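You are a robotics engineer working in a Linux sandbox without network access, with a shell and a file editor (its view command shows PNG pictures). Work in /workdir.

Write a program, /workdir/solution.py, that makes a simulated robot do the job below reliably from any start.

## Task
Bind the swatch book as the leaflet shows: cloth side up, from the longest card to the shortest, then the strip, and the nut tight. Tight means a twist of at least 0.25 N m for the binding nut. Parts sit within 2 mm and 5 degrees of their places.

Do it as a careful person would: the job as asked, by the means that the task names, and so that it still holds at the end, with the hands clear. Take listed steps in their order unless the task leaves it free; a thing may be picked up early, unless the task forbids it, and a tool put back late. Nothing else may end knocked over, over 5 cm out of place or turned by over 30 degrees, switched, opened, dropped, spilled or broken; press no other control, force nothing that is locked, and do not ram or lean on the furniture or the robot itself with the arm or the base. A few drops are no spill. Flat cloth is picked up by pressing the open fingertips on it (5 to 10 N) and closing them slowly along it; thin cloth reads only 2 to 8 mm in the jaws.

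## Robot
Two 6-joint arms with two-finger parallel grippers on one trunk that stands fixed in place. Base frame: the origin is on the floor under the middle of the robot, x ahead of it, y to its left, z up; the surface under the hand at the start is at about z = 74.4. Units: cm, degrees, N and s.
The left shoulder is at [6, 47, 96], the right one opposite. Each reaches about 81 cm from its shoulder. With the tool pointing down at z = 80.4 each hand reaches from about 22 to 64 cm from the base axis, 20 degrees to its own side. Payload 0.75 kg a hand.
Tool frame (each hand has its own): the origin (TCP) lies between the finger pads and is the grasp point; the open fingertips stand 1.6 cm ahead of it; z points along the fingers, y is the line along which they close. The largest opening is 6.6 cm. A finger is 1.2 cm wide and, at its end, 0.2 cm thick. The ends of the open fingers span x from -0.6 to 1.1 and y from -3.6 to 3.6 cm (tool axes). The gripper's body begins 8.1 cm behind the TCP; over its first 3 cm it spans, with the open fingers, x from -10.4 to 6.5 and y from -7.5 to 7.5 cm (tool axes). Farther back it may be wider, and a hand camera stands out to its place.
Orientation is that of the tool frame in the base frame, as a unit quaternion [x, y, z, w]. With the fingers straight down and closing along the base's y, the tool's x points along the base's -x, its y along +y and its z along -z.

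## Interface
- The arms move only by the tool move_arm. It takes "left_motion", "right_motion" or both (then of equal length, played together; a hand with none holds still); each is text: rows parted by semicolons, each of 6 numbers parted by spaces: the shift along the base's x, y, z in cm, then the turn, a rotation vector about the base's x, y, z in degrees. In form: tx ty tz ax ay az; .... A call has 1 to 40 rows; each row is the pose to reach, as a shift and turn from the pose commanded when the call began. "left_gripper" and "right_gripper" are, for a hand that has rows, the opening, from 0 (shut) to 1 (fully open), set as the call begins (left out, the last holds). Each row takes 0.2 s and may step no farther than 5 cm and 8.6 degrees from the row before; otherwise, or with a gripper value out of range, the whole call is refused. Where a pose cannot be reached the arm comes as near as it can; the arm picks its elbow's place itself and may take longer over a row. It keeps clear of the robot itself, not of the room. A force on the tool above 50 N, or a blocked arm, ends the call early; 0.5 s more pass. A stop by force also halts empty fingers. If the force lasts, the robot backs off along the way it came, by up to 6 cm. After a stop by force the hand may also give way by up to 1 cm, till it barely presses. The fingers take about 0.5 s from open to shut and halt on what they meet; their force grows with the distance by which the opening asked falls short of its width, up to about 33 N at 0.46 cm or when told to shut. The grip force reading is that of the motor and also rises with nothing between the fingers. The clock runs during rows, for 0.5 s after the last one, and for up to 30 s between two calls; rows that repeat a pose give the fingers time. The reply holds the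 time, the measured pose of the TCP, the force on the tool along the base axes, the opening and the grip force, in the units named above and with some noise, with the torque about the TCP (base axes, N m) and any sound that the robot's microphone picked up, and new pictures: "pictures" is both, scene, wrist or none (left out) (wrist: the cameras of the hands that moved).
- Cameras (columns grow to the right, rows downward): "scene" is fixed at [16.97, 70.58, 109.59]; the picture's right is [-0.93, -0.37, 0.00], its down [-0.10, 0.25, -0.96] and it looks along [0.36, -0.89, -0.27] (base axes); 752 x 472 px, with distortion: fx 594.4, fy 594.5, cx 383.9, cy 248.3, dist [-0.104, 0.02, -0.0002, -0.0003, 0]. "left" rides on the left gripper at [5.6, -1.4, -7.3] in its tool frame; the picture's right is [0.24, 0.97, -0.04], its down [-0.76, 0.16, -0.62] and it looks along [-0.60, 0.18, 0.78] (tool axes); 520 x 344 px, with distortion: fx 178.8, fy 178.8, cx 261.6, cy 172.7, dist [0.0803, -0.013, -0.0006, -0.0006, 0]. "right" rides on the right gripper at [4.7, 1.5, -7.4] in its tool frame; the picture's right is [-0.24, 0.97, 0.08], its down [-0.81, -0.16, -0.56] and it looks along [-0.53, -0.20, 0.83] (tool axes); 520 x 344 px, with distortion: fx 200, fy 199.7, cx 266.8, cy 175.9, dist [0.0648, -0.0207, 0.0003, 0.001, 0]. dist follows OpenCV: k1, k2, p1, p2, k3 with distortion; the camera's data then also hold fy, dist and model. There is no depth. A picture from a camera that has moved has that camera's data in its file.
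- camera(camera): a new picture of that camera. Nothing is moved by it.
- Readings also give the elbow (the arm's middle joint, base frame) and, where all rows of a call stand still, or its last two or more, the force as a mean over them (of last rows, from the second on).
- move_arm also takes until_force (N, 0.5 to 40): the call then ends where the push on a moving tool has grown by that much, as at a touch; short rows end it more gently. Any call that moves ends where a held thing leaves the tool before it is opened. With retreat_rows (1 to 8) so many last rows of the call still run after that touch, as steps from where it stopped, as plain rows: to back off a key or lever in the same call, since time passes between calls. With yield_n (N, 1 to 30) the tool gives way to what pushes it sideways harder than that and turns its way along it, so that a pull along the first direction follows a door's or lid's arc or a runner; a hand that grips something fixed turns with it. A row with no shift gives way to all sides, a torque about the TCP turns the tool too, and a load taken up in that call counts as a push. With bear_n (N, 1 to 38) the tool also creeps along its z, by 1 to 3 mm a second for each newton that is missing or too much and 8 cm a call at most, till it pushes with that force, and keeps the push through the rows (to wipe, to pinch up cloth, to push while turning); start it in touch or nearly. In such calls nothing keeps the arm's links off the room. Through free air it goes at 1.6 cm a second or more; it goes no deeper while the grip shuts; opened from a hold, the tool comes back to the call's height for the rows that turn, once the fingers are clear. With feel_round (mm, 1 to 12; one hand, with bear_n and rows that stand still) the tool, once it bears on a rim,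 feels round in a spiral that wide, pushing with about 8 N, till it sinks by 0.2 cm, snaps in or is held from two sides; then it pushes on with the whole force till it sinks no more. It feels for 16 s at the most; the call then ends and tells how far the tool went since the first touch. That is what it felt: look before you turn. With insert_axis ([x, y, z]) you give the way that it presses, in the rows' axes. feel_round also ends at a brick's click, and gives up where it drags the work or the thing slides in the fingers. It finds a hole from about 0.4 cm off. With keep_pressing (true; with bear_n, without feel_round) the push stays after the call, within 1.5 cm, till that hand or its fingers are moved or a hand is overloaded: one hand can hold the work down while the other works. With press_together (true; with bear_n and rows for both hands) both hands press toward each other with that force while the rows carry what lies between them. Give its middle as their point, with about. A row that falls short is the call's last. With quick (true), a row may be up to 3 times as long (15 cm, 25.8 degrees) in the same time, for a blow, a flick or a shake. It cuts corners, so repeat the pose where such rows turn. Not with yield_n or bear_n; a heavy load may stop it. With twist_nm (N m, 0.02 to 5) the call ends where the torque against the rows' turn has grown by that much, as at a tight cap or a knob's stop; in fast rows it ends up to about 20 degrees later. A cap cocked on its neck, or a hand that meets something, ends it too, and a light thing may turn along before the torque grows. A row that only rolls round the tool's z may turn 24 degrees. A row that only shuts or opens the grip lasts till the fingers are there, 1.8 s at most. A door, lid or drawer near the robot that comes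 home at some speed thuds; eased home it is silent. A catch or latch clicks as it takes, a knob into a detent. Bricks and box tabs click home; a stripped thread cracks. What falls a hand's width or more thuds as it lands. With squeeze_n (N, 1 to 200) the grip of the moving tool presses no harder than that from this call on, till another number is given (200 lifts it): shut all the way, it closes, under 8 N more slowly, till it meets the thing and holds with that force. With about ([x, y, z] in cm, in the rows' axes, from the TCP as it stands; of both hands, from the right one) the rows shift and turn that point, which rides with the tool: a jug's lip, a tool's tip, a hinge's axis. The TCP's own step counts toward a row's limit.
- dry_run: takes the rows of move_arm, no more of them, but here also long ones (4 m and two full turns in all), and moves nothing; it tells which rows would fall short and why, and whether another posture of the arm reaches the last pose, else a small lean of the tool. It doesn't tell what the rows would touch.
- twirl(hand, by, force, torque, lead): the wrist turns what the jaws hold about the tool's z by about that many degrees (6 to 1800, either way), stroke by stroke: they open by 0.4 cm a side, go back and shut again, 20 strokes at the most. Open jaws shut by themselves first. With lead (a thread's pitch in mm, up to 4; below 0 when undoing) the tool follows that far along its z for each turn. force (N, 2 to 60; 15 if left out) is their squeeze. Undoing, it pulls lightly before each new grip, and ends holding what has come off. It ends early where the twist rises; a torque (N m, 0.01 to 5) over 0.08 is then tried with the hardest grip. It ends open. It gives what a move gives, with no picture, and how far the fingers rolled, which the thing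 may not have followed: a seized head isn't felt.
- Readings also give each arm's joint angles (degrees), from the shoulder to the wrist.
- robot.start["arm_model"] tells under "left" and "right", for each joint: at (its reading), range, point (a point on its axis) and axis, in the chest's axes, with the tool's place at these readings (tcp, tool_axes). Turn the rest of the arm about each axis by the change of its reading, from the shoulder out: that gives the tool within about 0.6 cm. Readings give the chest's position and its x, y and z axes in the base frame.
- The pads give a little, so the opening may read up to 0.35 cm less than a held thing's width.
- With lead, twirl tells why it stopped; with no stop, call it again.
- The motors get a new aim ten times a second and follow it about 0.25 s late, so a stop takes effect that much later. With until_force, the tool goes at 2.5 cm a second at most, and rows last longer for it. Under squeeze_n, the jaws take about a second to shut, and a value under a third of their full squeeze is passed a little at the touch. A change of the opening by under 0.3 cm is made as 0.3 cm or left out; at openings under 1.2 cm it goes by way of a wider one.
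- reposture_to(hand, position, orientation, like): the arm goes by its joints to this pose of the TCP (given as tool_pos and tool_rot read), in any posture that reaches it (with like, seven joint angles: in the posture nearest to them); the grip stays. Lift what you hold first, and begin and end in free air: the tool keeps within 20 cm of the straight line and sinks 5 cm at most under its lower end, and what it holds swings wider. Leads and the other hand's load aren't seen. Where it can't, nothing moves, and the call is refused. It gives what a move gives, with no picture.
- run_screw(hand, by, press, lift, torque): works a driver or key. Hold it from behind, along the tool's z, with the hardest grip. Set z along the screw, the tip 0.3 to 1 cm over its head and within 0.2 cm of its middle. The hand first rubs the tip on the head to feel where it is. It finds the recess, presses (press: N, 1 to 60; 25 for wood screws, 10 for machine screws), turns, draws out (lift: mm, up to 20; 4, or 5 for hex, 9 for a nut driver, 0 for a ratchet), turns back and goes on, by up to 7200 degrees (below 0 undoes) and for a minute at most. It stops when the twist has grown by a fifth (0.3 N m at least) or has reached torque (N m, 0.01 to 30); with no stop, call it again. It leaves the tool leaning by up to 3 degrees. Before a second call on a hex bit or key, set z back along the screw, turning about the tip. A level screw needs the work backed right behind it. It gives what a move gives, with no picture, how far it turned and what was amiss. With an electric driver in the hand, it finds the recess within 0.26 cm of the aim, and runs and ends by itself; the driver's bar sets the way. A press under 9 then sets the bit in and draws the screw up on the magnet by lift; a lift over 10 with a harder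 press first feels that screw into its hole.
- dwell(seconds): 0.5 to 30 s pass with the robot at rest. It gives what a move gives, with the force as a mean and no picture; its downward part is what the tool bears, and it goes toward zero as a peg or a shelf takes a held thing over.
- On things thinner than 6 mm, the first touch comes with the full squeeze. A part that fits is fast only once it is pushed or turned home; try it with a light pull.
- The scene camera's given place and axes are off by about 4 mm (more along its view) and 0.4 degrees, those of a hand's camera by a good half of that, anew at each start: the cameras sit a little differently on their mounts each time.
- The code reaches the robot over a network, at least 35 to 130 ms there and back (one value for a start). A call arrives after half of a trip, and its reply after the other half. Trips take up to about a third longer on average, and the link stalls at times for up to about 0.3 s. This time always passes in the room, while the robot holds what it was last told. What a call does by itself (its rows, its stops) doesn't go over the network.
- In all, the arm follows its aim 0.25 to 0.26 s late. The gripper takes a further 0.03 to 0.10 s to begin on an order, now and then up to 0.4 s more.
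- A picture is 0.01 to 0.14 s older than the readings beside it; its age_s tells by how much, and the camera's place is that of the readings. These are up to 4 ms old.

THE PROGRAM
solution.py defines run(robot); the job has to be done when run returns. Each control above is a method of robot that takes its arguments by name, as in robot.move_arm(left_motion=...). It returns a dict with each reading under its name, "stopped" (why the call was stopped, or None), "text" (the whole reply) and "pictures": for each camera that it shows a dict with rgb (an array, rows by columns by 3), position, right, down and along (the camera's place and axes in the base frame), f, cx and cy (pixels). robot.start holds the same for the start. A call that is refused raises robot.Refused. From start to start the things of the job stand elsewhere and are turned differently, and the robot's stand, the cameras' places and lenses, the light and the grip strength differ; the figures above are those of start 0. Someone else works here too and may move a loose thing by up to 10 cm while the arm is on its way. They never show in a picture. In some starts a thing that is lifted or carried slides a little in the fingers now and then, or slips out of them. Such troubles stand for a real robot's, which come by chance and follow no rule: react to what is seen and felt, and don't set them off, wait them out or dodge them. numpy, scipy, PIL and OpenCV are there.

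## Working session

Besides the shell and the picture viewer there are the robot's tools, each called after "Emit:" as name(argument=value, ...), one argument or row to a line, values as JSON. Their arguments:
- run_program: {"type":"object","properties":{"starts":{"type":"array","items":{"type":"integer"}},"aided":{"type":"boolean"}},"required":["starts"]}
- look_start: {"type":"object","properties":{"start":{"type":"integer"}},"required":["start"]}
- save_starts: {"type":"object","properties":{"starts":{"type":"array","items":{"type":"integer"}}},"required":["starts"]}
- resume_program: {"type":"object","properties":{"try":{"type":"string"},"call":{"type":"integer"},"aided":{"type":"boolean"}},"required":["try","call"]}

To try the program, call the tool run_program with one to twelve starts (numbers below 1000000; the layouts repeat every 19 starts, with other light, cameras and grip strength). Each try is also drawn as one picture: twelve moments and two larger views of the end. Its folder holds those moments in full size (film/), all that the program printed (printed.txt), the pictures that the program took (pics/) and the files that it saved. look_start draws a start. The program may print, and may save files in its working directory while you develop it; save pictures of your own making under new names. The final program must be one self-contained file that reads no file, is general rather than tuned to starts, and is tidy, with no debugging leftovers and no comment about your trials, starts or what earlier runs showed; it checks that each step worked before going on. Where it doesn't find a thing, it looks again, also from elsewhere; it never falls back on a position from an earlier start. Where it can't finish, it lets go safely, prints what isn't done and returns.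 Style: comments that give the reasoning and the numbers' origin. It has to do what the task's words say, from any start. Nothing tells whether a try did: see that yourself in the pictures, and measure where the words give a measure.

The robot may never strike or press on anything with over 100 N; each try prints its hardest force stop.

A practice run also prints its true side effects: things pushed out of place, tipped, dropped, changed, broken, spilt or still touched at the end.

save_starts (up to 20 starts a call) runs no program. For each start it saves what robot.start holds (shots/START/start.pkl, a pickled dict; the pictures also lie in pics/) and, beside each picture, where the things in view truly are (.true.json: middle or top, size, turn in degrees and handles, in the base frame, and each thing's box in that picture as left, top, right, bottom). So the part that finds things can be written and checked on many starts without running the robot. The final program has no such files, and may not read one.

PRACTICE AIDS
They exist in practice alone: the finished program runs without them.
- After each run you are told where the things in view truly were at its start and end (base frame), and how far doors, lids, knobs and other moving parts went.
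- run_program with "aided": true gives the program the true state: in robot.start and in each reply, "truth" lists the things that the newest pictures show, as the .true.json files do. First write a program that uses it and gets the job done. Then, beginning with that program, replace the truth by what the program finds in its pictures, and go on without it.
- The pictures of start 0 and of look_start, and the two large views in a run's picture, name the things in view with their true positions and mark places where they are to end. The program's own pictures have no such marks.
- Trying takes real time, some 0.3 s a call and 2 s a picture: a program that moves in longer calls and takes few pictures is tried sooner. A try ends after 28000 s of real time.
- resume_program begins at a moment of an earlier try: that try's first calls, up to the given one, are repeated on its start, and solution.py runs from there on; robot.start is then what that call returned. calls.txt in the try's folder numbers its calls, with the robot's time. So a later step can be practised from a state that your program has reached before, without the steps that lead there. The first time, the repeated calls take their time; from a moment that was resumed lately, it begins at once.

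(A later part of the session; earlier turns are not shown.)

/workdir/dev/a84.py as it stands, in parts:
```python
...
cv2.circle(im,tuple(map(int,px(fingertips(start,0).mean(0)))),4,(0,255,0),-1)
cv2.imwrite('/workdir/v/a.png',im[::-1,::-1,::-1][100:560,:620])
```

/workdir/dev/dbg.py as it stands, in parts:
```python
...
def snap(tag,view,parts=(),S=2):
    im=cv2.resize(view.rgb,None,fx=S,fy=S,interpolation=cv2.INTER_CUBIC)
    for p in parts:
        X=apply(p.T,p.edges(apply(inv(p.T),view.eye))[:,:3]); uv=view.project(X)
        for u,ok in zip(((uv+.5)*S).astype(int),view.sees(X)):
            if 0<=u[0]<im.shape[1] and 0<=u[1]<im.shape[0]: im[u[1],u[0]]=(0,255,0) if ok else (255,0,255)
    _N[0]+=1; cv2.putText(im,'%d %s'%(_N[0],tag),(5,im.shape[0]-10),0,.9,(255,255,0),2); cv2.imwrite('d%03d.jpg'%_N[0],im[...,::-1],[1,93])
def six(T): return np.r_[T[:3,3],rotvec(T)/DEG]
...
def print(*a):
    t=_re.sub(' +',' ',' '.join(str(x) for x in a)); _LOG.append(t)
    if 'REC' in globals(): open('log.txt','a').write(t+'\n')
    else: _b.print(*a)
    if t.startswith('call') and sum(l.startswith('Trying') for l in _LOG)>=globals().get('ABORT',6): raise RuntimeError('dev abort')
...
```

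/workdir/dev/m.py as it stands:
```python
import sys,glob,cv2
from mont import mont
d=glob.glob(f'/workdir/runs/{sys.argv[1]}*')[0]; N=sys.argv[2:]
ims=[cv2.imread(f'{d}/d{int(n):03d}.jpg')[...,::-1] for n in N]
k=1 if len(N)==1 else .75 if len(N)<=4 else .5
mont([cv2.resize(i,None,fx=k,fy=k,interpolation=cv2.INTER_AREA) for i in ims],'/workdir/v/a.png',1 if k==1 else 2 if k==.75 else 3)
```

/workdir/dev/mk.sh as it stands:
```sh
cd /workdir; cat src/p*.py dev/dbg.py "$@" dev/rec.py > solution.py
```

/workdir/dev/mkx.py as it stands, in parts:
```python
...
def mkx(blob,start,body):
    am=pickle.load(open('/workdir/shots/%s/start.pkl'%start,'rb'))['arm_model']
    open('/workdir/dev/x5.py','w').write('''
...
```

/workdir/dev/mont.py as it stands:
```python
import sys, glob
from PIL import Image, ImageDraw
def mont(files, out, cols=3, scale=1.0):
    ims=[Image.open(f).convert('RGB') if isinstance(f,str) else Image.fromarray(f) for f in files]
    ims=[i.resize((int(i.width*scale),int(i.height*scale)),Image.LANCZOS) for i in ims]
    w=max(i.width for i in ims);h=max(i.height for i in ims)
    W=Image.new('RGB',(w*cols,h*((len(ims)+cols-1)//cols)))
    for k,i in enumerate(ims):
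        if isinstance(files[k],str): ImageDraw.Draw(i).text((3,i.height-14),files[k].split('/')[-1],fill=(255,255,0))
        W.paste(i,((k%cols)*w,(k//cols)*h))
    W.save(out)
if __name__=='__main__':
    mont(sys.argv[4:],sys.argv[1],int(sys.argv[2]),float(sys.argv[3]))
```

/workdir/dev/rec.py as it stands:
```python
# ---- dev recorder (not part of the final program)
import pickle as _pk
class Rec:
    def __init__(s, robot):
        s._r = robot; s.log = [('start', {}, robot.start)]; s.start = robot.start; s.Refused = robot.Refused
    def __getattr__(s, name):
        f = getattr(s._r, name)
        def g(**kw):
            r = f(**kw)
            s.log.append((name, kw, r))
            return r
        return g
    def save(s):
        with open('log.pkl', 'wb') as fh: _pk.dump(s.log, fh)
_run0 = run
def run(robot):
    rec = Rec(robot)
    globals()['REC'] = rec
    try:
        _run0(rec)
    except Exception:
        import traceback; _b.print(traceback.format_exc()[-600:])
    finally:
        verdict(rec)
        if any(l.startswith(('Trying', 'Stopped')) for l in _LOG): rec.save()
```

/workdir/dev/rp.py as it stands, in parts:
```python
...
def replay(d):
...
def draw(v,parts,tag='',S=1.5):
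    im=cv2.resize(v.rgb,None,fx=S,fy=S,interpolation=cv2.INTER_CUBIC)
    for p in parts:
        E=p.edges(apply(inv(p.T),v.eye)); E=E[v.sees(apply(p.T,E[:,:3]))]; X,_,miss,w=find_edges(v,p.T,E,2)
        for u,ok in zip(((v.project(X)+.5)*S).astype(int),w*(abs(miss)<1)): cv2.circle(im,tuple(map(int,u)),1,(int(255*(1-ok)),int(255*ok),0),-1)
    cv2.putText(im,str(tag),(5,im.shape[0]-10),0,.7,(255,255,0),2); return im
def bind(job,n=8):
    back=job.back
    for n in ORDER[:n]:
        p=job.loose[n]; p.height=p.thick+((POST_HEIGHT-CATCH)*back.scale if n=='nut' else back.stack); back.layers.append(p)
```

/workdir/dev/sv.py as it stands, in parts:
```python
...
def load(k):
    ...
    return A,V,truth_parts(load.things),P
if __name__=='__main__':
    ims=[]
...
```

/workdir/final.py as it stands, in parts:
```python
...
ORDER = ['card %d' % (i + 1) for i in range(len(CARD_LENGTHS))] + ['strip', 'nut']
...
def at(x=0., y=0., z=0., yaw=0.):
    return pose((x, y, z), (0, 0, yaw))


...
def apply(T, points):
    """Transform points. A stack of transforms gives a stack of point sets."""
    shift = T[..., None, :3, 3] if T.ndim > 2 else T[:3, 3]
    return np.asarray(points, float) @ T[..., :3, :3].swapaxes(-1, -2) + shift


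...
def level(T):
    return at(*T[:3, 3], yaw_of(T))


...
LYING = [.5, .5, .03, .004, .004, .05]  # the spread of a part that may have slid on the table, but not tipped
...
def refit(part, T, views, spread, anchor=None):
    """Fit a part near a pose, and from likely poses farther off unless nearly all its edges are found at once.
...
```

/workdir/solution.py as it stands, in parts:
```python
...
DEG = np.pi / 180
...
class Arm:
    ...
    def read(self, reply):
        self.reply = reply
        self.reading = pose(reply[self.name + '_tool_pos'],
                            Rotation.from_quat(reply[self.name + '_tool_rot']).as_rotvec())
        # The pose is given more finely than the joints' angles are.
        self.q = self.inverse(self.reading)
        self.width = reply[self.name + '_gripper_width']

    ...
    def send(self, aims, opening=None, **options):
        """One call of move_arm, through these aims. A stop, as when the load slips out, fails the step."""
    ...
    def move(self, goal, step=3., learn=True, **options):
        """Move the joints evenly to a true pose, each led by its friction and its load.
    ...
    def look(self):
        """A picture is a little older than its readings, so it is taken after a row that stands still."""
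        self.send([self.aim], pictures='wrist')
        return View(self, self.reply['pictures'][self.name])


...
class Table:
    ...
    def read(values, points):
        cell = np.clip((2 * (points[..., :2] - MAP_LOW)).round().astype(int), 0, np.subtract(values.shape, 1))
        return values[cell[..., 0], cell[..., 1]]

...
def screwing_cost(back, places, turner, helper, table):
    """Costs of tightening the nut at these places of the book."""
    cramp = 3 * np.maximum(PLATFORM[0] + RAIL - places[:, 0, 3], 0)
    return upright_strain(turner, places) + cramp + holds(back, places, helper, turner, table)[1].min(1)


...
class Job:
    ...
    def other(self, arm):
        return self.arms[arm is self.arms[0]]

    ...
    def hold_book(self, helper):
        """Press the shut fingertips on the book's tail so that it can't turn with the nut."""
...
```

```bash
cd /workdir/dev && cat pp.py st.py mkx.py b1.py; echo ------; cat b6.py; echo -----; cat rp.py; cat ../v/x5* 2>/dev/null | head -5; tail -40 x5.py | cut -c1-200
```

```text
# rebuild a job and its views from the pics of a run without log.pkl (needs shots/START/start.pkl)
from rp import *
import json
def rebuild(run):
    st=pickle.load(open('/workdir/shots/%s/start.pkl'%run.split('start')[1],'rb')); r=Fake(st); r.log=[]; job=Job(r)
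    num=lambda f:int(os.path.basename(f).split('_')[0]); fs=[f for f in sorted(glob.glob('/workdir/runs/%s/pics/*t.png'%run),key=num) if num(f)>0]
    def view(f,width=6.6):
        j=json.load(open(f[:-3]+'json')); j['rgb']=cv2.imread(f)[...,::-1].copy(); a=job.arms['left' in os.path.basename(f)]
        a.q=a.inverse(pose(j['position'],rotvec(np.array([j['right'],j['down'],j['along']]).T))@inv(a.mount)); a.width=width
        v=View(a,j); v.call=num(f); return v
    first=[(a.q,a.width) for a in job.arms]
    for a in job.arms: a.reposture=lambda T:0
    job.survey=lambda shift=0:[view(f) for f in fs[:18]]
    job.set_up()
    return job,lambda lo,hi,width=6.6:[view(f,width) for f in fs if lo<=num(f)<=hi]
from pp import *
def restore(start,blob):
    st=pickle.load(open('/workdir/shots/%s/start.pkl'%start,'rb')); r=Fake(st); r.log=[]; job=Job(r)
    E,b,ly,lo,tb=pickle.loads(blob)
    def mk(d): p=Part('back',1,None); p.__dict__.update(d); return p
    for a,e in zip(job.arms,E): a.errors,a.balance,a.mount=e
    job.back=mk(b); job.back.layers=[mk(d) for d in ly]; job.loose={k:mk(v) for k,v in lo.items()}; job.table=Table.__new__(Table); job.table.__dict__.update(tb)
    return job
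def pics(job,run,lo,hi,width=6.6):
    num=lambda f:int(os.path.basename(f).split('_')[0]); out=[]
    for f in sorted(glob.glob('/workdir/runs/%s/pics/*t.png'%run),key=num):
        if lo<=num(f)<=hi:
            j=json.load(open(f[:-3]+'json')); j['rgb']=cv2.imread(f)[...,::-1].copy(); a=job.arms['left' in os.path.basename(f)]
            a.q=a.inverse(pose(j['position'],rotvec(np.array([j['right'],j['down'],j['along']]).T))@inv(a.mount)); a.width=width
            v=View(a,j); v.call=num(f); out.append(v)
    return out
# mkx(blob,start,body) -> dev/x5.py resume harness
import base64,zlib,pickle
def mkx(blob,start,body):
    am=pickle.load(open('/workdir/shots/%s/start.pkl'%start,'rb'))['arm_model']
    open('/workdir/dev/x5.py','w').write('''
import base64,zlib,pickle
_ST=pickle.loads(zlib.decompress(base64.b64decode(%r)))
def _run(self):
    E,b,ly,lo,tb=_ST
    def mk(d): p=Part('back',1,None); p.__dict__.update(d); return p
    for a,e in zip(self.arms,E): a.errors,a.balance,a.mount=e; a.reposture(a.reading)
    self.back=mk(b); self.back.layers=[mk(d) for d in ly]; self.loose={k:mk(v) for k,v in lo.items()}; self.table=Table.__new__(Table); self.table.__dict__.update(tb)
%s
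Job.run=_run
_init=Job.__init__
def _i(self,robot):
    st=dict(robot.start); P={}
    for n in ('left','right'): r=robot.camera(camera=n); P.update(r['pictures'])
    st['pictures']=P; st.setdefault('arm_model',%r); robot.start=st; _init(self,robot)
Job.__init__=_i
'''%(base64.b64encode(zlib.compress(blob)),body,am))
from mkx import *
mkx(open('/workdir/v/s108.pkl','rb').read(),108,'''    back=self.back; nut=back.layers[-1]; print('Stopped: harness')
    arm = min(self.arms, key=lambda a: screwing_cost(back, back.T[None], a, self.other(a), self.table)[0])
    self.hold_book(self.other(arm))
    (long, short), opening = self.stroke_starts(arm, nut), span(nut, FLIP)[1]
    arm.roll(long - arm.q[5]); self.travel(arm, at(z=2.5) @ self.round_nut(arm, nut, long), opening=opening)
    self.snug=True; self.frictions=[.12]
    for k in range(3):
        self.grip_nut(arm,nut,short+45*DEG); a=nut_angle(self.robot)
        print('  twists undo',np.array([arm.roll(-7.5*DEG) for _ in range(6)]),a); arm.grip(opening,2)
    for k in range(8):
        self.grip_nut(arm,nut,short); self.wrench(arm); arm.grip(opening,2)
    print('call',len(self.robot.log),arm.name,short/DEG)
    for k in range(3):
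        self.grip_nut(arm,nut,short); arm.roll(SHORT); print('  twists brisk',nut_angle(self.robot)); arm.grip(opening,2)
    for k in range(3):
        self.grip_nut(arm,nut,short); arm.send([arm.aim@at(yaw=a*DEG) for a in (23.5,47)]); print('  twists 24',nut_angle(self.robot),arm.width); arm.grip(opening,2)
    for k in range(3):
        self.grip_nut(arm,nut,short)
        try: arm.send([arm.aim@at(yaw=45*DEG)],quick=True)
        except self.robot.Refused as e: print(e)
        print('  twists quick',nut_angle(self.robot),arm.width); arm.grip(opening,2)
    arm.look(); print('  twists end',nut_angle(self.robot))
''')
------
from off import *
B=np.array([[x,y,z] for x in (-10.4,) for y in (-2.5,2.5) for z in (-8.5,-13.5)])
for run in ('027_start4','027_start2','026_start0','026_start3','026_start7'):
    L=pickle.load(open(f'/workdir/runs/{run}/log.pkl','rb')); r=Fake(L[0][2]); A=[Arm(r,n) for n in ('right','left')]; rows=[]
    for k,(n,kw,rep) in enumerate(L):
        for a in A:
            if a.name+'_motion' in kw:
                p0=np.array(L[k-1][2][a.name+'_tool_pos']); a.read(rep); d=np.array([float(v) for v in kw[a.name+'_motion'].split(';')[-1].split()[:3]])
                short=norm(a.reading[:3,3]-p0-d); P=apply(a.reading,np.r_[B,HAND]); low=P[P[:,2]<90]
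                if len(low) and low[:,0].min()<20.5 or short>2.2: rows.append((k,a.name[0],round(short,1),P[P[:,0].argmin()].round(1),(a.wrist(a.reading)+a.shoulder).round(1),a.reading[:3,3].round(1)))
    print(run); last=None
    for x in rows:
        if last is None or norm(x[3]-last)>1.2: print(*x)
        last=x[3]
    del L
-----
# replay a logged run's set_up -> job (cached), views with calibration
from off import *
import os
class Replay:
    Refused=KeyError
    def __init__(s,L): s.L=L; s.k=0; s.start=L[0][2]; s.log=[]
    def __getattr__(s,n):
        if n.startswith('__'): raise AttributeError(n)
        def f(**kw):
            s.k+=1; assert s.L[s.k][0]==n,(s.k,n,s.L[s.k][0]); return s.L[s.k][2]
        return f
def replay(d):
    L=pickle.load(open(glob.glob(f'/workdir/runs/{d}*/log.pkl')[0],'rb')); f=f'/workdir/v/job_{d}.pkl'
    job=Job(Replay(L))
    if not os.path.exists(f):
        job.set_up(); pickle.dump(([(a.errors,a.balance) for a in job.arms],job.back.__dict__,{k:p.__dict__ for k,p in job.loose.items()},job.table.__dict__),open(f,'wb'))
    E,b,lo,tb=pickle.load(open(f,'rb'))
    def mk(d): p=Part('back',1,None); p.__dict__.update(d); return p
    for a,e in zip(job.arms,E): a.errors,a.balance=e
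    job.back=mk(b); job.loose={k:mk(v) for k,v in lo.items()}; job.table=Table.__new__(Table); job.table.__dict__.update(tb)
    def views(lo=0,hi=10**9):
        T={}
        for k,(n,kw,rep) in enumerate(L[:hi]):
            for t in rep.get('truth',[]): T[t['name']]=t
            if k<lo: continue
            for a in job.arms:
                if a.name+'_tool_pos' in rep: a.read(rep)
                if a.name in rep.get('pictures',{}):
                    v=View(a,rep['pictures'][a.name]); v.call=k; v.width=a.width; v.raw=dict(T)
                    v.truth={p.name:p for p in truth_parts(list(T.values())).values()} if T else None
                    yield v
    return job,views
def draw(v,parts,tag='',S=1.5):
    im=cv2.resize(v.rgb,None,fx=S,fy=S,interpolation=cv2.INTER_CUBIC)
    for p in parts:
        E=p.edges(apply(inv(p.T),v.eye)); E=E[v.sees(apply(p.T,E[:,:3]))]; X,_,miss,w=find_edges(v,p.T,E,2)
        for u,ok in zip(((v.project(X)+.5)*S).astype(int),w*(abs(miss)<1)): cv2.circle(im,tuple(map(int,u)),1,(int(255*(1-ok)),int(255*ok),0),-1)
    cv2.putText(im,str(tag),(5,im.shape[0]-10),0,.7,(255,255,0),2); return im
def bind(job,n=8):
    back=job.back
    for n in ORDER[:n]:
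        p=job.loose[n]; p.height=p.thick+((POST_HEIGHT-CATCH)*back.scale if n=='nut' else back.stack); back.layers.append(p)

import base64,zlib,pickle
_ST=pickle.loads(zlib.decompress(base64.b64decode(b'eJyUu32093lBlvsjBiQFQ48hEREzvM0Aw8sAAyiwN8+oKMiIZL7kMhlg8EEQcACLTN0uQ1PHtfL01KFlraOWHV+yEj3msZPPIy5O2oullla60tB8oYTRNF1kcR6G33UD970vwfnDl2tu7t/e3/39
def _run(self):
    E,b,ly,lo,tb=_ST
    def mk(d): p=Part('back',1,None); p.__dict__.update(d); return p
    for a,e in zip(self.arms,E): a.errors,a.balance,a.mount=e; a.reposture(a.reading)
    self.back=mk(b); self.back.layers=[mk(d) for d in ly]; self.loose={k:mk(v) for k,v in lo.items()}; self.table=Table.__new__(Table); self.table.__dict__.update(tb)
    back=self.back; nut=back.layers[-1]; print('Stopped: harness')
    arm = min(self.arms, key=lambda a: screwing_cost(back, back.T[None], a, self.other(a), self.table)[0])
    self.hold_book(self.other(arm))
    (long, short), opening = self.stroke_starts(arm, nut), span(nut, FLIP)[1]
    arm.roll(long - arm.q[5]); self.travel(arm, at(z=2.5) @ self.round_nut(arm, nut, long), opening=opening)
    self.snug=True; self.frictions=[.12]
    for k in range(3):
        self.grip_nut(arm,nut,short+45*DEG); a=nut_angle(self.robot)
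        print('  twists undo',np.array([arm.roll(-7.5*DEG) for _ in range(6)]),a); arm.grip(opening,2)
    for k in range(8):
        self.grip_nut(arm,nut,short); self.wrench(arm); arm.grip(opening,2)
    print('call',len(self.robot.log),arm.name,short/DEG)
    for k in range(3):
        self.grip_nut(arm,nut,short); arm.roll(SHORT); print('  twists brisk',nut_angle(self.robot)); arm.grip(opening,2)
    for k in range(3):
        self.grip_nut(arm,nut,short); arm.send([arm.aim@at(yaw=a*DEG) for a in (23.5,47)]); print('  twists 24',nut_angle(self.robot),arm.width); arm.grip(opening,2)
    for k in range(3):
        self.grip_nut(arm,nut,short)
        try: arm.send([arm.aim@at(yaw=45*DEG)],quick=True)
        except self.robot.Refused as e: print(e)
        print('  twists quick',nut_angle(self.robot),arm.width); arm.grip(opening,2)
    arm.look(); print('  twists end',nut_angle(self.robot))

Job.run=_run
_init=Job.__init__
def _i(self,robot):
    st=dict(robot.start); P={}
    for n in ('left','right'): r=robot.camera(camera=n); P.update(r['pictures'])
    st['pictures']=P; st.setdefault('arm_model',{'left': {'at': [41.38, 10.71, 0.0, 82.2, 0.04, 88.36, 41.12], 'range': [[-175.0, 175.0], [-104.0, 70.0], [0.0, 0.0], [2.0, 178.0], [-175.0, 175.0], [-1
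Job.__init__=_i
```

```bash
cd /workdir && for r in 062_start103 062_start109 060_start108 060_start109 047_start93; do echo $r; grep -h "^hold\|press\|holder" runs/$r/log.txt | cut -c1-80 | awk 'NR<7 || NR%4==0'; done
```

```text
062_start103
hold 0.4 [-14.87 -1.01 1.48 8.64 -32.23 29.16]
 press -0.4 [ 0.08 -0.11 0.61] [0.6, 1.3, 8.0]
 press -0.7 [ 0.29 -0.25 0.92] [-11.2, 7.7, 11.0]
 press -0.9999999999999999 [ 0.37 -0.35 1.2 ] [-3.4, 1.4, 11.4]
 press -1.2999999999999998 [ 0.39 -0.4 1.47] [-2.8, 4.0, 13.3]
 press -1.5999999999999996 [ 0.56 -0.64 1.78] [-8.0, 6.6, 15.2]
 holder [-14. -0.31 0.52]
 holder [-14.19 -0.4 0.53]
 holder [-14.24 -0.44 0.52]
 holder [-14.37 -0.43 0.54]
 holder [-14.44 -0.51 0.61]
 holder [-14.41 -0.53 0.54]
 holder [-14.36 -0.55 0.56]
062_start109
hold 0.4 [-15.87 2.57 1.48 -17.26 -29.9 -58.27]
 press -0.4 [0.13 0.13 0.75] [-11.9, -10.9, 11.5]
 press -0.7 [0.18 0.29 1.03] [0.0, -1.9, 12.0]
 press -0.9999999999999999 [0.21 0.39 1.34] [-7.3, -5.6, 16.5]
 holder [-15.31 1.47 0.63]
 holder [-15.24 1.47 0.63]
 holder [-15.22 1.44 0.64]
 holder [-15.16 1.44 0.64]
 holder [-15.14 1.42 0.63]
 holder [-15.07 1.35 0.63]
060_start108
hold 0.5 [-14.29 -1.55 1.48 12.95 -31.27 43.72]
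 press -0.4 [ 0.08 -0.13 0.7 ] [-13.2, 9.0, 9.1]
 press -0.7 [ 0.24 -0.3 0.96] [-10.4, 8.1, 10.0]
 press -0.9999999999999999 [ 0.29 -0.35 1.24] [-6.0, 3.6, 11.8]
 press -1.2999999999999998 [ 0.34 -0.41 1.52] [0.2, 2.3, 13.1]
 press -1.5999999999999996 [ 0.38 -0.49 1.81] [-2.5, 3.1, 15.1]
 holder [-13.61 -0.96 0.51]
 holder [-13.64 -0.92 0.54]
 holder [-13.7 -0.88 0.53]
 holder [-13.74 -0.93 0.55]
 holder [-13.71 -0.91 0.54]
 holder [-13.85 -0.89 0.55]
 holder [-13.82 -0.93 0.54]
060_start109
hold 0.4 [-15.85 2.57 1.48 -17.26 -29.9 -58.27]
 press -0.4 [0.07 0.04 0.72] [-11.8, -9.8, 11.5]
 press -0.7 [0.11 0.18 0.99] [-9.8, -9.1, 13.2]
 press -0.9999999999999999 [0.15 0.28 1.27] [-6.0, -6.5, 15.9]
 holder [-15.17 1.84 0.55]
 holder [-15.12 1.93 0.55]
 holder [-15.12 1.79 0.56]
 holder [-15.08 1.91 0.55]
 holder [-15.06 1.73 0.55]
 holder [-15.01 1.7 0.55]
047_start93
hold 0.3 [-16.01 -1.97 1.48 17.26 -29.9 58.27]
 press -0.4 [ 0.24 -0.16 0.66] [-11.6, 7.7, 9.7]
 press -0.7 [ 0.3 -0.26 0.94] [-6.5, 4.5, 10.6]
 press -0.9999999999999999 [ 0.35 -0.36 1.23] [-2.9, 3.1, 12.4]
 press -1.2999999999999998 [ 0.41 -0.48 1.51] [-1.6, 2.2, 15.2]
 holder [-15.76 -0.94 0.54]
 holder [-15.81 -1.03 0.55]
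 holder [-15.85 -1.03 0.55]
 holder [-15.97 -0.95 0.56]
 holder [-15.97 -1.02 0.56]
 holder [-16.09 -1. 0.57]
```

```bash
cd /workdir/dev && cat off.py && cat > c2.py <<'E'
from rp import *
from mkx import *
def state(run,upto=None,n=8):
    job,views=replay(run); L=job.robot.L; upto=upto or len(L)
    bind(job,n); back=job.back
    for k in ORDER[:n]: job.loose.pop(k)
    if n==8 and upto==len(L): back.layers[-1].height=back.stack
    V=list(views(upto-25,upto))[-2:]
    T=V[-1].truth['back'].T; T=at(z=job.table.z+back.thick-T[2,3])@T
    back.T,s=refit(back,T,V,LYING); back.T=level(back.T); print([v.call for v in V],s,six(back.T),six(T),len(L))
    return job,V,pickle.dumps(([(a.errors,a.balance,a.mount) for a in job.arms],{**back.__dict__,'layers':[]},[l.__dict__ for l in back.layers],{k:p.__dict__ for k,p in job.loose.items()},job.table.__dict__))
if __name__=='__main__':
    job,V,blob=state('062_start103'); open('/workdir/v/s103.pkl','wb').write(blob)
    cv2.imwrite('/workdir/v/a.png',np.hstack([draw(v,[job.back],v.call) for v in V])[...,::-1])
E
python c2.py; tail -5 ../runs/062_start103/calls.txt
```

```text
import pickle,glob,sys,time
sys.path.insert(0,'/workdir/dev')
from mont import mont
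for _f in sorted(glob.glob('/workdir/src/p*.py')): exec(compile(open(_f).read(),_f,'exec'))
np.set_printoptions(precision=2, suppress=True, linewidth=200)
class Fake:
    def __init__(s,st): s.start=st
def loadrun(d):
    L=pickle.load(open(glob.glob(f'/workdir/runs/{d}*/log.pkl')[0],'rb')); r=Fake(L[0][2]); A=[Arm(r,n) for n in ('right','left')]; V=[]
    for k,(n,kw,rep) in enumerate(L):
        for a in A:
            if a.name+'_tool_pos' in rep: a.read(rep)
            if a.name in rep.get('pictures',{}): v=View(a,rep['pictures'][a.name]); v.truth=rep.get('truth'); v.call=k; v.width=a.width; V.append(v)
    return L,A,V
exec(open('/workdir/dev/dbg.py').read())
back [(0.23, np.float64(0.958))]
[662, 664] 0.8615950450961776 [  33.88   -2.15   75.68   -0.     -0.   -152.35] [  33.5   -2.3   75.7   -0.    -0.  -152. ] 667
662 1004.2 s move_arm
663 1005.6 s move_arm
664 1006.5 s move_arm
665 1009.1 s move_arm
666 1011.3 s move_arm
```

View /workdir/v/a.png

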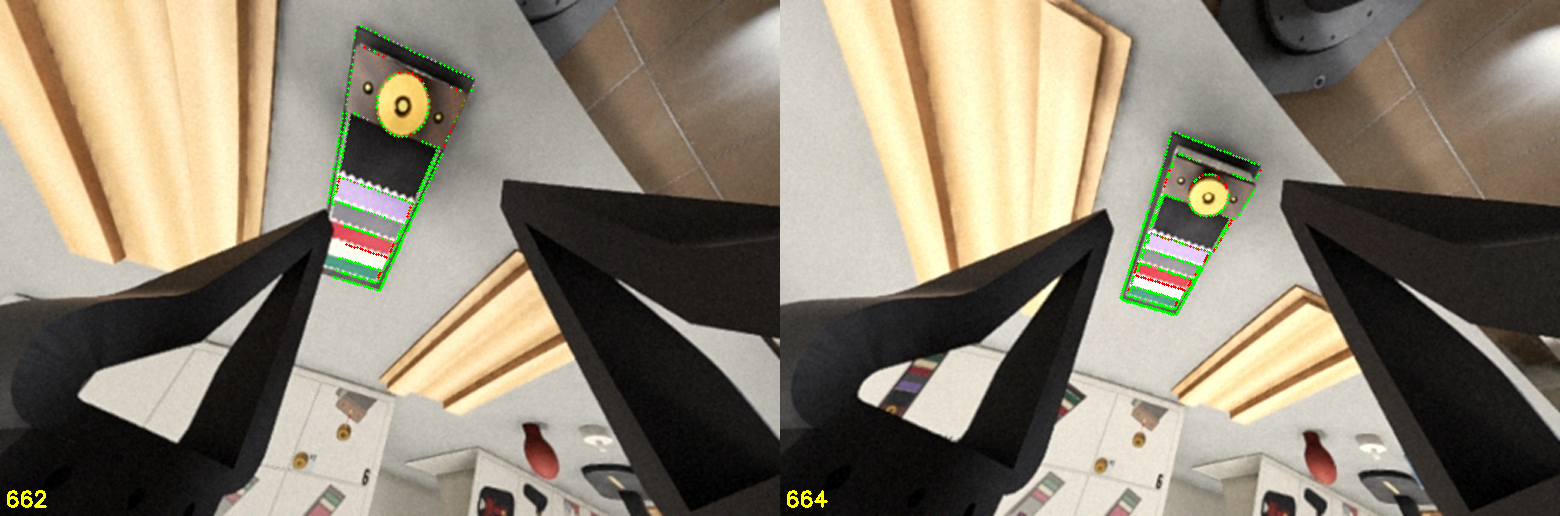

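```bash
cd /workdir/dev && cat > c3.py <<'E'
from mkx import *
mkx(open('/workdir/v/s103.pkl','rb').read(),103,'''    back=self.back; nut=back.layers[-1]; print('Stopped: harness')
    def fan(tag):
        for n,kw,r in self.robot.log[::-1]:
            T={t['name'].split()[0]:t for t in r.get('truth',[])} if r['pictures'] else {}
            if 'swatch' in T and 'green' in T:
                b=T['swatch']; a=b['yaw']*DEG; v=np.array([np.cos(a),np.sin(a)])
                print(tag,len(self.robot.log),b['centre'],b['yaw'],[(T[k]['yaw']-b['yaw'],round(float(np.subtract(T[k]['centre'],b['centre'])[:2]@v),2)) for k in ('green','cream','red') if k in T]); return
    arm = min(self.arms, key=lambda a: screwing_cost(back, back.T[None], a, self.other(a), self.table)[0]); h=self.other(arm)
    self.hold_book(h); snap('held',h.look(),[back]); fan('held'); p0=h.tool
    for d in [.25]*7+[-.25]*14+[.25]*7:
        h.send([at(*back.T[:3,1]*d)@h.aim]); v=h.look(); fan('y %.2f f %s'%((h.tool-p0)[:3,3]@back.T[:3,1],h.reply[h.name+'_force']))
    snap('dragged',v,[back])
    h.move(at(z=4)@h.tool,learn=False); snap('up',h.look(),[back]); fan('up')
''')
E
python c3.py && sh mk.sh dev/x5.py
```

```text
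(no output)
```

Emit:
resume_program(
  try="062_start103",
  call=666,
  aided=true,
)

```text
start 103: the simulator could not run this start; take another
```

```bash
cd /workdir; free -m; df -h /workdir /tmp | cat; ls runs | tail -3; ls runs/065* 2>/dev/null | head; cat runs/065*/log.txt 2>/dev/null | head; head -3 runs/061_start108/calls.txt; tail -2 runs/057_start108/calls.txt; du -sh runs
```

```text
               total        used        free      shared  buff/cache   available
Mem:            3984         321        3696          13         181        3663
Swap:              0           0           0
Filesystem      Size  Used Avail Use% Mounted on
/dev/vda        252G   15G   67G  19% /
/dev/vda        252G   15G   67G  19% /
064_start119
064_start120
065_start103
printed.txt
solution.py
1 1.9 s reposture_to
2 3.6 s reposture_to
3 4.6 s move_arm
605 795.5 s move_arm
606 797.8 s move_arm
13G	runs
```

```bash
cd /workdir && cat runs/065_start103/printed.txt | head; python -c "import ast;ast.parse(open('solution.py').read());print('ok')"; wc -c solution.py runs/061_start108/solution.py
```

```text
ok
 744956 solution.py
 728657 runs/061_start108/solution.py
1473613 total
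```

```bash
cd /workdir/dev && sed -i "s#v/s103.pkl','rb').read(),103#v/s108.pkl','rb').read(),108#" c3.py && python c3.py && sh mk.sh dev/x5.py; sed -n 604,611p ../runs/061_start108/calls.txt
```

```text
604 792.7 s move_arm
605 795.5 s move_arm
606 797.8 s move_arm
607 797.8 s camera
608 797.9 s camera
609 798.7 s reposture_to
610 799.5 s reposture_to
611 801.9 s move_arm
```

Emit:
resume_program(
  try="057_start108",
  call=606,
  aided=true,
)

```text
start 108: the program ran to its end; ended at 869 s after 75 calls; force stops 0; side effects: none; picture: runs/066_start108/film.png
truly, at the start (base frame, cm): swatch book back middle [41.9, -0.2, 76.6], turned 111.0 degrees; green satin swatch middle [53.2, 24.8, 76.3], turned 84.0 degrees; cream cotton swatch middle [43.5, -16.0, 76.3], turned 126.0 degrees; red satin swatch middle [55.2, 14.5, 76.3], turned 85.0 degrees; grey wool swatch middle [39.0, 15.9, 76.3], turned 92.0 degrees; purple lining swatch middle [57.3, -7.4, 76.3], turned 116.0 degrees; black crepe swatch middle [36.8, 25.4, 76.3], turned 102.0 degrees; binding strip middle [59.2, -17.6, 76.6], turned -147.0 degrees; binding nut middle [31.4, -16.5, 75.3], turned -176.0 degrees; card rest middle [47.5, 19.8, 75.4], turned -94.0 degrees; nozzle slider middle [34.7, 41.4, 76.0], turned -84.0 degrees; jar lid middle [46.9, 44.7, 75.9], turned -44.0 degrees; chalk jar middle [42.5, 50.4, 77.1], turned -54.0 degrees; puffer bulb middle [53.0, 47.8, 77.5], turned -109.0 degrees; card rest middle [51.7, -16.4, 75.4], turned -60.0 degrees
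truly, at the end (base frame, cm): swatch book back middle [42.7, 0.0, 76.6], turned 110.0 degrees; green satin swatch middle [42.5, -0.3, 75.3], turned 109.0 degrees; cream cotton swatch middle [41.6, -0.5, 75.5], turned 109.0 degrees; red satin swatch middle [40.7, -0.8, 75.8], turned 109.0 degrees; grey wool swatch middle [39.8, -1.1, 76.1], turned 109.0 degrees; purple lining swatch middle [38.9, -1.4, 76.4], turned 110.0 degrees; black crepe swatch middle [38.1, -1.7, 76.6], turned 110.0 degrees; binding strip middle [36.4, -2.4, 77.1], turned -70.0 degrees; binding nut middle [36.3, -2.4, 78.2], turned -58.0 degrees; orange tray middle [43.0, -40.1, 75.9], turned -92.0 degrees; chalk jar middle [42.5, 50.4, 77.1], turned -54.0 degrees; jar lid middle [46.9, 44.7, 75.9], turned -44.0 degrees; card rest middle [47.5, 19.8, 75.4], turned -94.0 degrees; puffer bulb middle [53.0, 47.8, 77.5], turned -109.0 degrees; hem marker foot middle [40.6, 61.7, 77.2], turned -30.0 degrees; card rest middle [51.7, -16.4, 75.4], turned -60.0 degrees
VERDICT ok [] ['Stopped: harness', 'The swatch book is bound.']
```

```bash
cd /workdir/dev; cut -c1-170 ../runs/066_start108/log.txt; python m.py 066_start108 1 2 3
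```

```text
Stopped: harness
hold 0.6 [-14.3 -1.55 1.48 12.95 -31.27 43.72]
 track back [ 0.24 -0.19 0.05 -0.23] 0.86
 press -0.4 [ 0.17 -0.2 0.7 ] [-14.6, 11.2, 8.0]
 press -0.7 [ 0.2 -0.29 0.95] [-4.4, 3.2, 8.9]
 press -0.9999999999999999 [ 0.23 -0.33 1.23] [-12.3, 9.8, 14.0]
 press -1.2999999999999998 [ 0.27 -0.38 1.52] [-6.0, 5.8, 14.4]
held 15 [42.8, 0.0, 76.6] 110.0 [(-1.0, -0.18), (-1.0, -0.06), (-1.0, -0.03)]
y 0.12 f [-11.9, 12.2, 16.4] 17 [42.8, -0.1, 76.6] 109.0 [(-1.0, -0.12), (-1.0, -0.02), (0.0, -0.01)]
y 0.32 f [-12.6, 10.9, 15.1] 19 [43.0, -0.2, 76.6] 109.0 [(-1.0, -0.09), (-1.0, -0.08), (-1.0, -0.07)]
y 0.52 f [-13.0, 11.9, 15.8] 21 [43.1, -0.3, 76.6] 109.0 [(-1.0, -0.19), (-1.0, -0.08), (-1.0, -0.07)]
y 0.78 f [-12.3, 11.2, 15.9] 23 [43.2, -0.5, 76.6] 108.0 [(-1.0, -0.13), (-1.0, -0.04), (-1.0, -0.05)]
y 1.00 f [-12.3, 12.0, 15.7] 25 [43.3, -0.6, 76.6] 108.0 [(-1.0, -0.22), (-1.0, -0.04), (-1.0, -0.05)]
y 1.22 f [-12.5, 11.5, 16.2] 27 [43.4, -0.7, 76.6] 107.0 [(-1.0, -0.23), (0.0, -0.16), (0.0, -0.08)]
y 1.42 f [-13.1, 10.9, 14.8] 29 [43.5, -0.9, 76.6] 107.0 [(-1.0, -0.13), (-1.0, -0.06), (-1.0, 0.01)]
y 1.47 f [10.6, -5.1, 12.8] 31 [43.5, -0.9, 76.6] 107.0 [(-1.0, -0.13), (-1.0, -0.06), (-1.0, -0.08)]
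y 1.46 f [12.3, -8.0, 10.5] 33 [43.6, -0.9, 76.6] 107.0 [(-1.0, -0.1), (-1.0, -0.03), (-1.0, -0.06)]
y 1.42 f [15.2, -10.2, 9.0] 35 [43.5, -0.9, 76.6] 107.0 [(-1.0, -0.13), (-1.0, -0.06), (-1.0, -0.08)]
y 1.25 f [13.3, -10.3, 8.0] 37 [43.4, -0.8, 76.6] 107.0 [(-1.0, -0.13), (-1.0, -0.06), (-1.0, -0.08)]
y 1.04 f [12.7, -11.7, 9.0] 39 [43.2, -0.7, 76.6] 108.0 [(-1.0, -0.13), (-1.0, -0.04), (-1.0, -0.05)]
y 0.85 f [13.2, -11.5, 8.6] 41 [43.1, -0.6, 76.6] 108.0 [(-1.0, -0.13), (-1.0, -0.04), (-1.0, -0.05)]
y 0.62 f [13.8, -10.3, 8.6] 43 [43.0, -0.5, 76.6] 108.0 [(-1.0, -0.1), (-1.0, -0.01), (-1.0, -0.02)]
y 0.45 f [13.9, -10.7, 9.5] 45 [42.9, -0.4, 76.6] 109.0 [(-1.0, -0.09), (-1.0, 0.01), (-1.0, 0.02)]
y 0.23 f [12.7, -10.8, 8.8] 47 [42.7, -0.2, 76.6] 109.0 [(-1.0, -0.22), (-1.0, -0.11), (-1.0, -0.11)]
y 0.02 f [12.2, -10.4, 8.5] 49 [42.6, -0.1, 76.6] 109.0 [(0.0, -0.22), (0.0, -0.11), (0.0, -0.11)]
y -0.12 f [12.6, -10.6, 8.6] 51 [42.5, 0.0, 76.6] 110.0 [(-1.0, -0.21), (-1.0, -0.09), (-1.0, -0.07)]
y -0.36 f [12.5, -9.7, 8.9] 53 [42.4, 0.1, 76.6] 110.0 [(-1.0, -0.12), (-1.0, -0.09), (0.0, -0.07)]
y -0.63 f [11.6, -10.6, 9.8] 55 [42.3, 0.3, 76.6] 111.0 [(-1.0, -0.21), (-1.0, -0.07), (-1.0, -0.12)]
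y -0.81 f [12.9, -11.3, 9.0] 57 [42.2, 0.4, 76.6] 111.0 [(-1.0, -0.21), (-1.0, -0.07), (0.0, -0.12)]
y -0.86 f [-1.2, -2.3, 10.5] 59 [42.2, 0.4, 76.6] 111.0 [(0.0, -0.21), (0.0, -0.07), (0.0, -0.03)]
y -0.86 f [-9.3, 5.9, 12.5] 61 [42.2, 0.4, 76.6] 112.0 [(-1.0, -0.2), (-1.0, -0.05), (-1.0, 0.01)]
y -0.81 f [-12.0, 7.2, 14.0] 63 [42.2, 0.4, 76.6] 111.0 [(0.0, -0.21), (0.0, -0.07), (0.0, -0.03)]
y -0.72 f [-12.9, 9.8, 16.1] 65 [42.3, 0.3, 76.6] 111.0 [(-1.0, -0.12), (-1.0, -0.07), (0.0, -0.03)]
y -0.46 f [-12.7, 11.0, 15.9] 67 [42.5, 0.2, 76.6] 111.0 [(-1.0, -0.21), (-1.0, -0.04), (-1.0, -0.03)]
y -0.27 f [-11.8, 10.6, 15.1] 69 [42.6, 0.1, 76.6] 111.0 [(-1.0, -0.21), (-1.0, -0.07), (-1.0, -0.03)]
y -0.09 f [-12.2, 10.2, 16.5] 71 [42.7, 0.0, 76.6] 110.0 [(-1.0, -0.21), (-1.0, -0.09), (-1.0, -0.07)]
up 73 [42.7, 0.0, 76.6] 110.0 [(-1.0, -0.21), (-1.0, -0.09), (-1.0, -0.07)]
The swatch book is bound.
```

View /workdir/v/a.png

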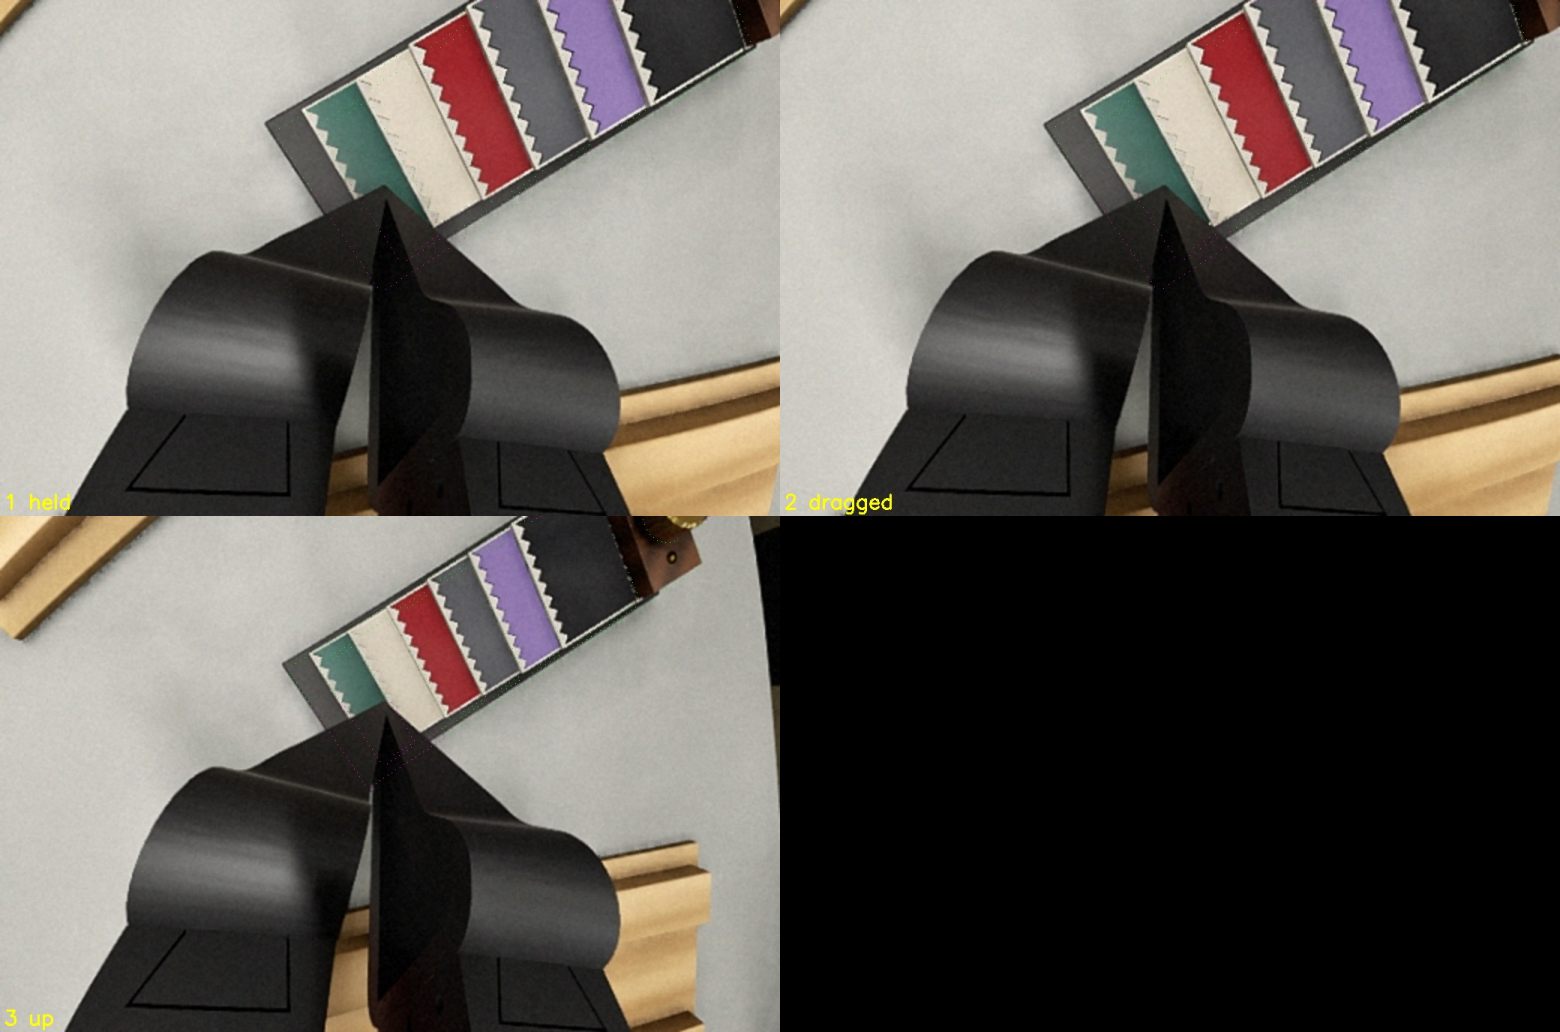

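```bash
cd /workdir/dev && cat > c4.py <<'E'
import pickle,sys,glob,numpy as np
from scipy.spatial.transform import Rotation as R
for f in sorted(glob.glob('../runs/0[3-6]*/log.pkl')):
    run=f.split('/')[2]
    if int(run[:3]) not in (31,32,33,34,37,38,43,44,47,52,60,62): continue
    L=pickle.load(open(f,'rb'))
    k=[i for i,(n,kw,r) in enumerate(L) if kw.get('squeeze_n')==200]
    if not k: continue
    k=k[0]; t='left' if 'left_motion' in L[k][1] else 'right'; h='right' if t=='left' else 'left'
    i0=max(i for i in range(k) if h in L[i][2].get('pictures',{})); i1=max(i for i in range(k) if t in L[i][2].get('pictures',{}))
    H=[i for i in range(i0,k) if h+'_motion' in L[i][1]]
    tip=lambda i:np.array(L[i][2][h+'_tool_pos'])+R.from_quat(L[i][2][h+'_tool_rot']).apply([.3,0,1.6])
    first=min(i for i in H if tip(i)[2]<tip(H[-1])[2]+.3)
    def st(i):
        T={t['name'].split()[0]:t for t in L[i][2]['truth']}; return T['swatch'],T['green'],T['cream']
    try: a,b=st(i0),st(i1)
    except KeyError: continue
    an=np.radians(a[0]['yaw']); v=np.array([np.cos(an),np.sin(an),0])
    print(run,'drag %.2f'%((tip(H[-1])-tip(first))@v),'moves back/green/cream',[round(float(np.subtract(y['centre'],x['centre'])@v),2) for x,y in zip(a,b)],[y['yaw']-x['yaw'] for x,y in zip(a,b)],
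      'before',[round(float(np.subtract(x['centre'],a[0]['centre'])@v),2) for x in a[1:]],'after',[round(float(np.subtract(x['centre'],b[0]['centre'])@v),2) for x in b[1:]])
    del L
E
python c4.py
```

```text
031_start15 drag -0.49 moves back/green/cream [-0.24, -0.54, -0.44] [-1.0, -3.0, -3.0] before [0.03, 0.14] after [-0.27, -0.06]
031_start16 drag 0.62 moves back/green/cream [0.62, 0.62, 0.67] [2.0, 2.0, 2.0] before [-0.03, -0.06] after [-0.03, -0.01]
031_start3 drag -0.31 moves back/green/cream [-0.36, -0.5, -0.56] [-2.0, -3.0, -3.0] before [-0.06, 0.0] after [-0.2, -0.2]
032_start58 drag -0.37 moves back/green/cream [-0.24, -0.46, -0.37] [-1.0, -2.0, -2.0] before [0.2, 0.05] after [-0.02, -0.08]
032_start59 drag 0.55 moves back/green/cream [0.43, 0.52, 0.52] [2.0, 3.0, 2.0] before [-0.03, -0.1] after [0.07, -0.01]
032_start62 drag 0.00 moves back/green/cream [0.16, 0.26, 0.26] [1.0, 1.0, 1.0] before [-0.03, -0.02] after [0.06, 0.08]
032_start65 drag -0.40 moves back/green/cream [0.0, -0.14, -0.08] [0.0, -1.0, -1.0] before [-0.0, 0.1] after [-0.14, 0.01]
032_start67 drag -0.07 moves back/green/cream [-0.24, -0.24, -0.24] [0.0, 0.0, 0.0] before [-0.05, 0.07] after [-0.05, 0.07]
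034_start59 drag 0.63 moves back/green/cream [0.35, 0.48, 0.45] [1.0, 3.0, 3.0] before [0.17, 0.11] after [0.3, 0.2]
037_start15 drag -0.30 moves back/green/cream [-0.1, -0.3, -0.2] [0.0, -1.0, -1.0] before [0.09, 0.08] after [-0.11, -0.02]
037_start2 drag 0.58 moves back/green/cream [0.32, 0.45, 0.32] [2.0, 2.0, 3.0] before [-0.06, 0.01] after [0.07, 0.01]
037_start5 drag 0.19 moves back/green/cream [0.38, 0.37, 0.37] [1.0, 1.0, 1.0] before [-0.06, 0.0] after [-0.07, -0.01]
038_start75 drag -0.53 moves back/green/cream [-0.44, -0.54, -0.54] [-2.0, -2.0, -2.0] before [0.0, 0.05] after [-0.09, -0.05]
038_start76 drag 0.52 moves back/green/cream [0.27, 0.37, 0.36] [1.0, 2.0, 2.0] before [0.12, -0.0] after [0.22, 0.09]
038_start78 drag 0.69 moves back/green/cream [0.39, 0.52, 0.52] [1.0, 3.0, 3.0] before [0.07, -0.01] after [0.2, 0.12]
038_start79 drag -0.16 moves back/green/cream [0.0, -0.14, -0.14] [0.0, -1.0, -1.0] before [0.03, -0.01] after [-0.11, -0.15]
043_start72 drag -0.31 moves back/green/cream [-0.44, -0.46, -0.34] [-1.0, -2.0, -1.0] before [-0.05, -0.01] after [-0.07, 0.09]
043_start75 drag -0.37 moves back/green/cream [-0.36, -0.45, -0.45] [-2.0, -2.0, -2.0] before [-0.01, 0.04] after [-0.1, -0.04]
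043_start80 drag 0.00 moves back/green/cream [0.0, 0.1, 0.1] [0.0, 0.0, 0.0] before [-0.1, 0.0] after [0.0, 0.1]
044_start81 drag 0.11 moves back/green/cream [0.41, 0.41, 0.43] [1.0, 1.0, 1.0] before [-0.02, -0.13] after [-0.02, -0.11]
044_start84 drag -0.29 moves back/green/cream [-0.36, -0.44, -0.44] [-1.0, -2.0, -2.0] before [0.02, -0.04] after [-0.06, -0.12]
047_start92 drag 0.27 moves back/green/cream [0.26, 0.34, 0.34] [1.0, 1.0, 1.0] before [0.07, -0.05] after [0.15, 0.03]
047_start93 drag -0.38 moves back/green/cream [-0.12, -0.34, -0.24] [-1.0, -2.0, -2.0] before [-0.0, 0.14] after [-0.22, 0.02]
052_start103 drag -0.95 moves back/green/cream [-0.36, -0.44, -0.44] [-2.0, -2.0, -2.0] before [0.1, 0.02] after [0.01, -0.06]
060_start108 drag -0.47 moves back/green/cream [-0.26, -0.52, -0.39] [-1.0, -2.0, -2.0] before [0.15, 0.08] after [-0.11, -0.05]
062_start103 drag -0.73 moves back/green/cream [-0.28, -0.58, -0.5] [-2.0, -3.0, -3.0] before [0.21, 0.13] after [-0.1, -0.1]
```

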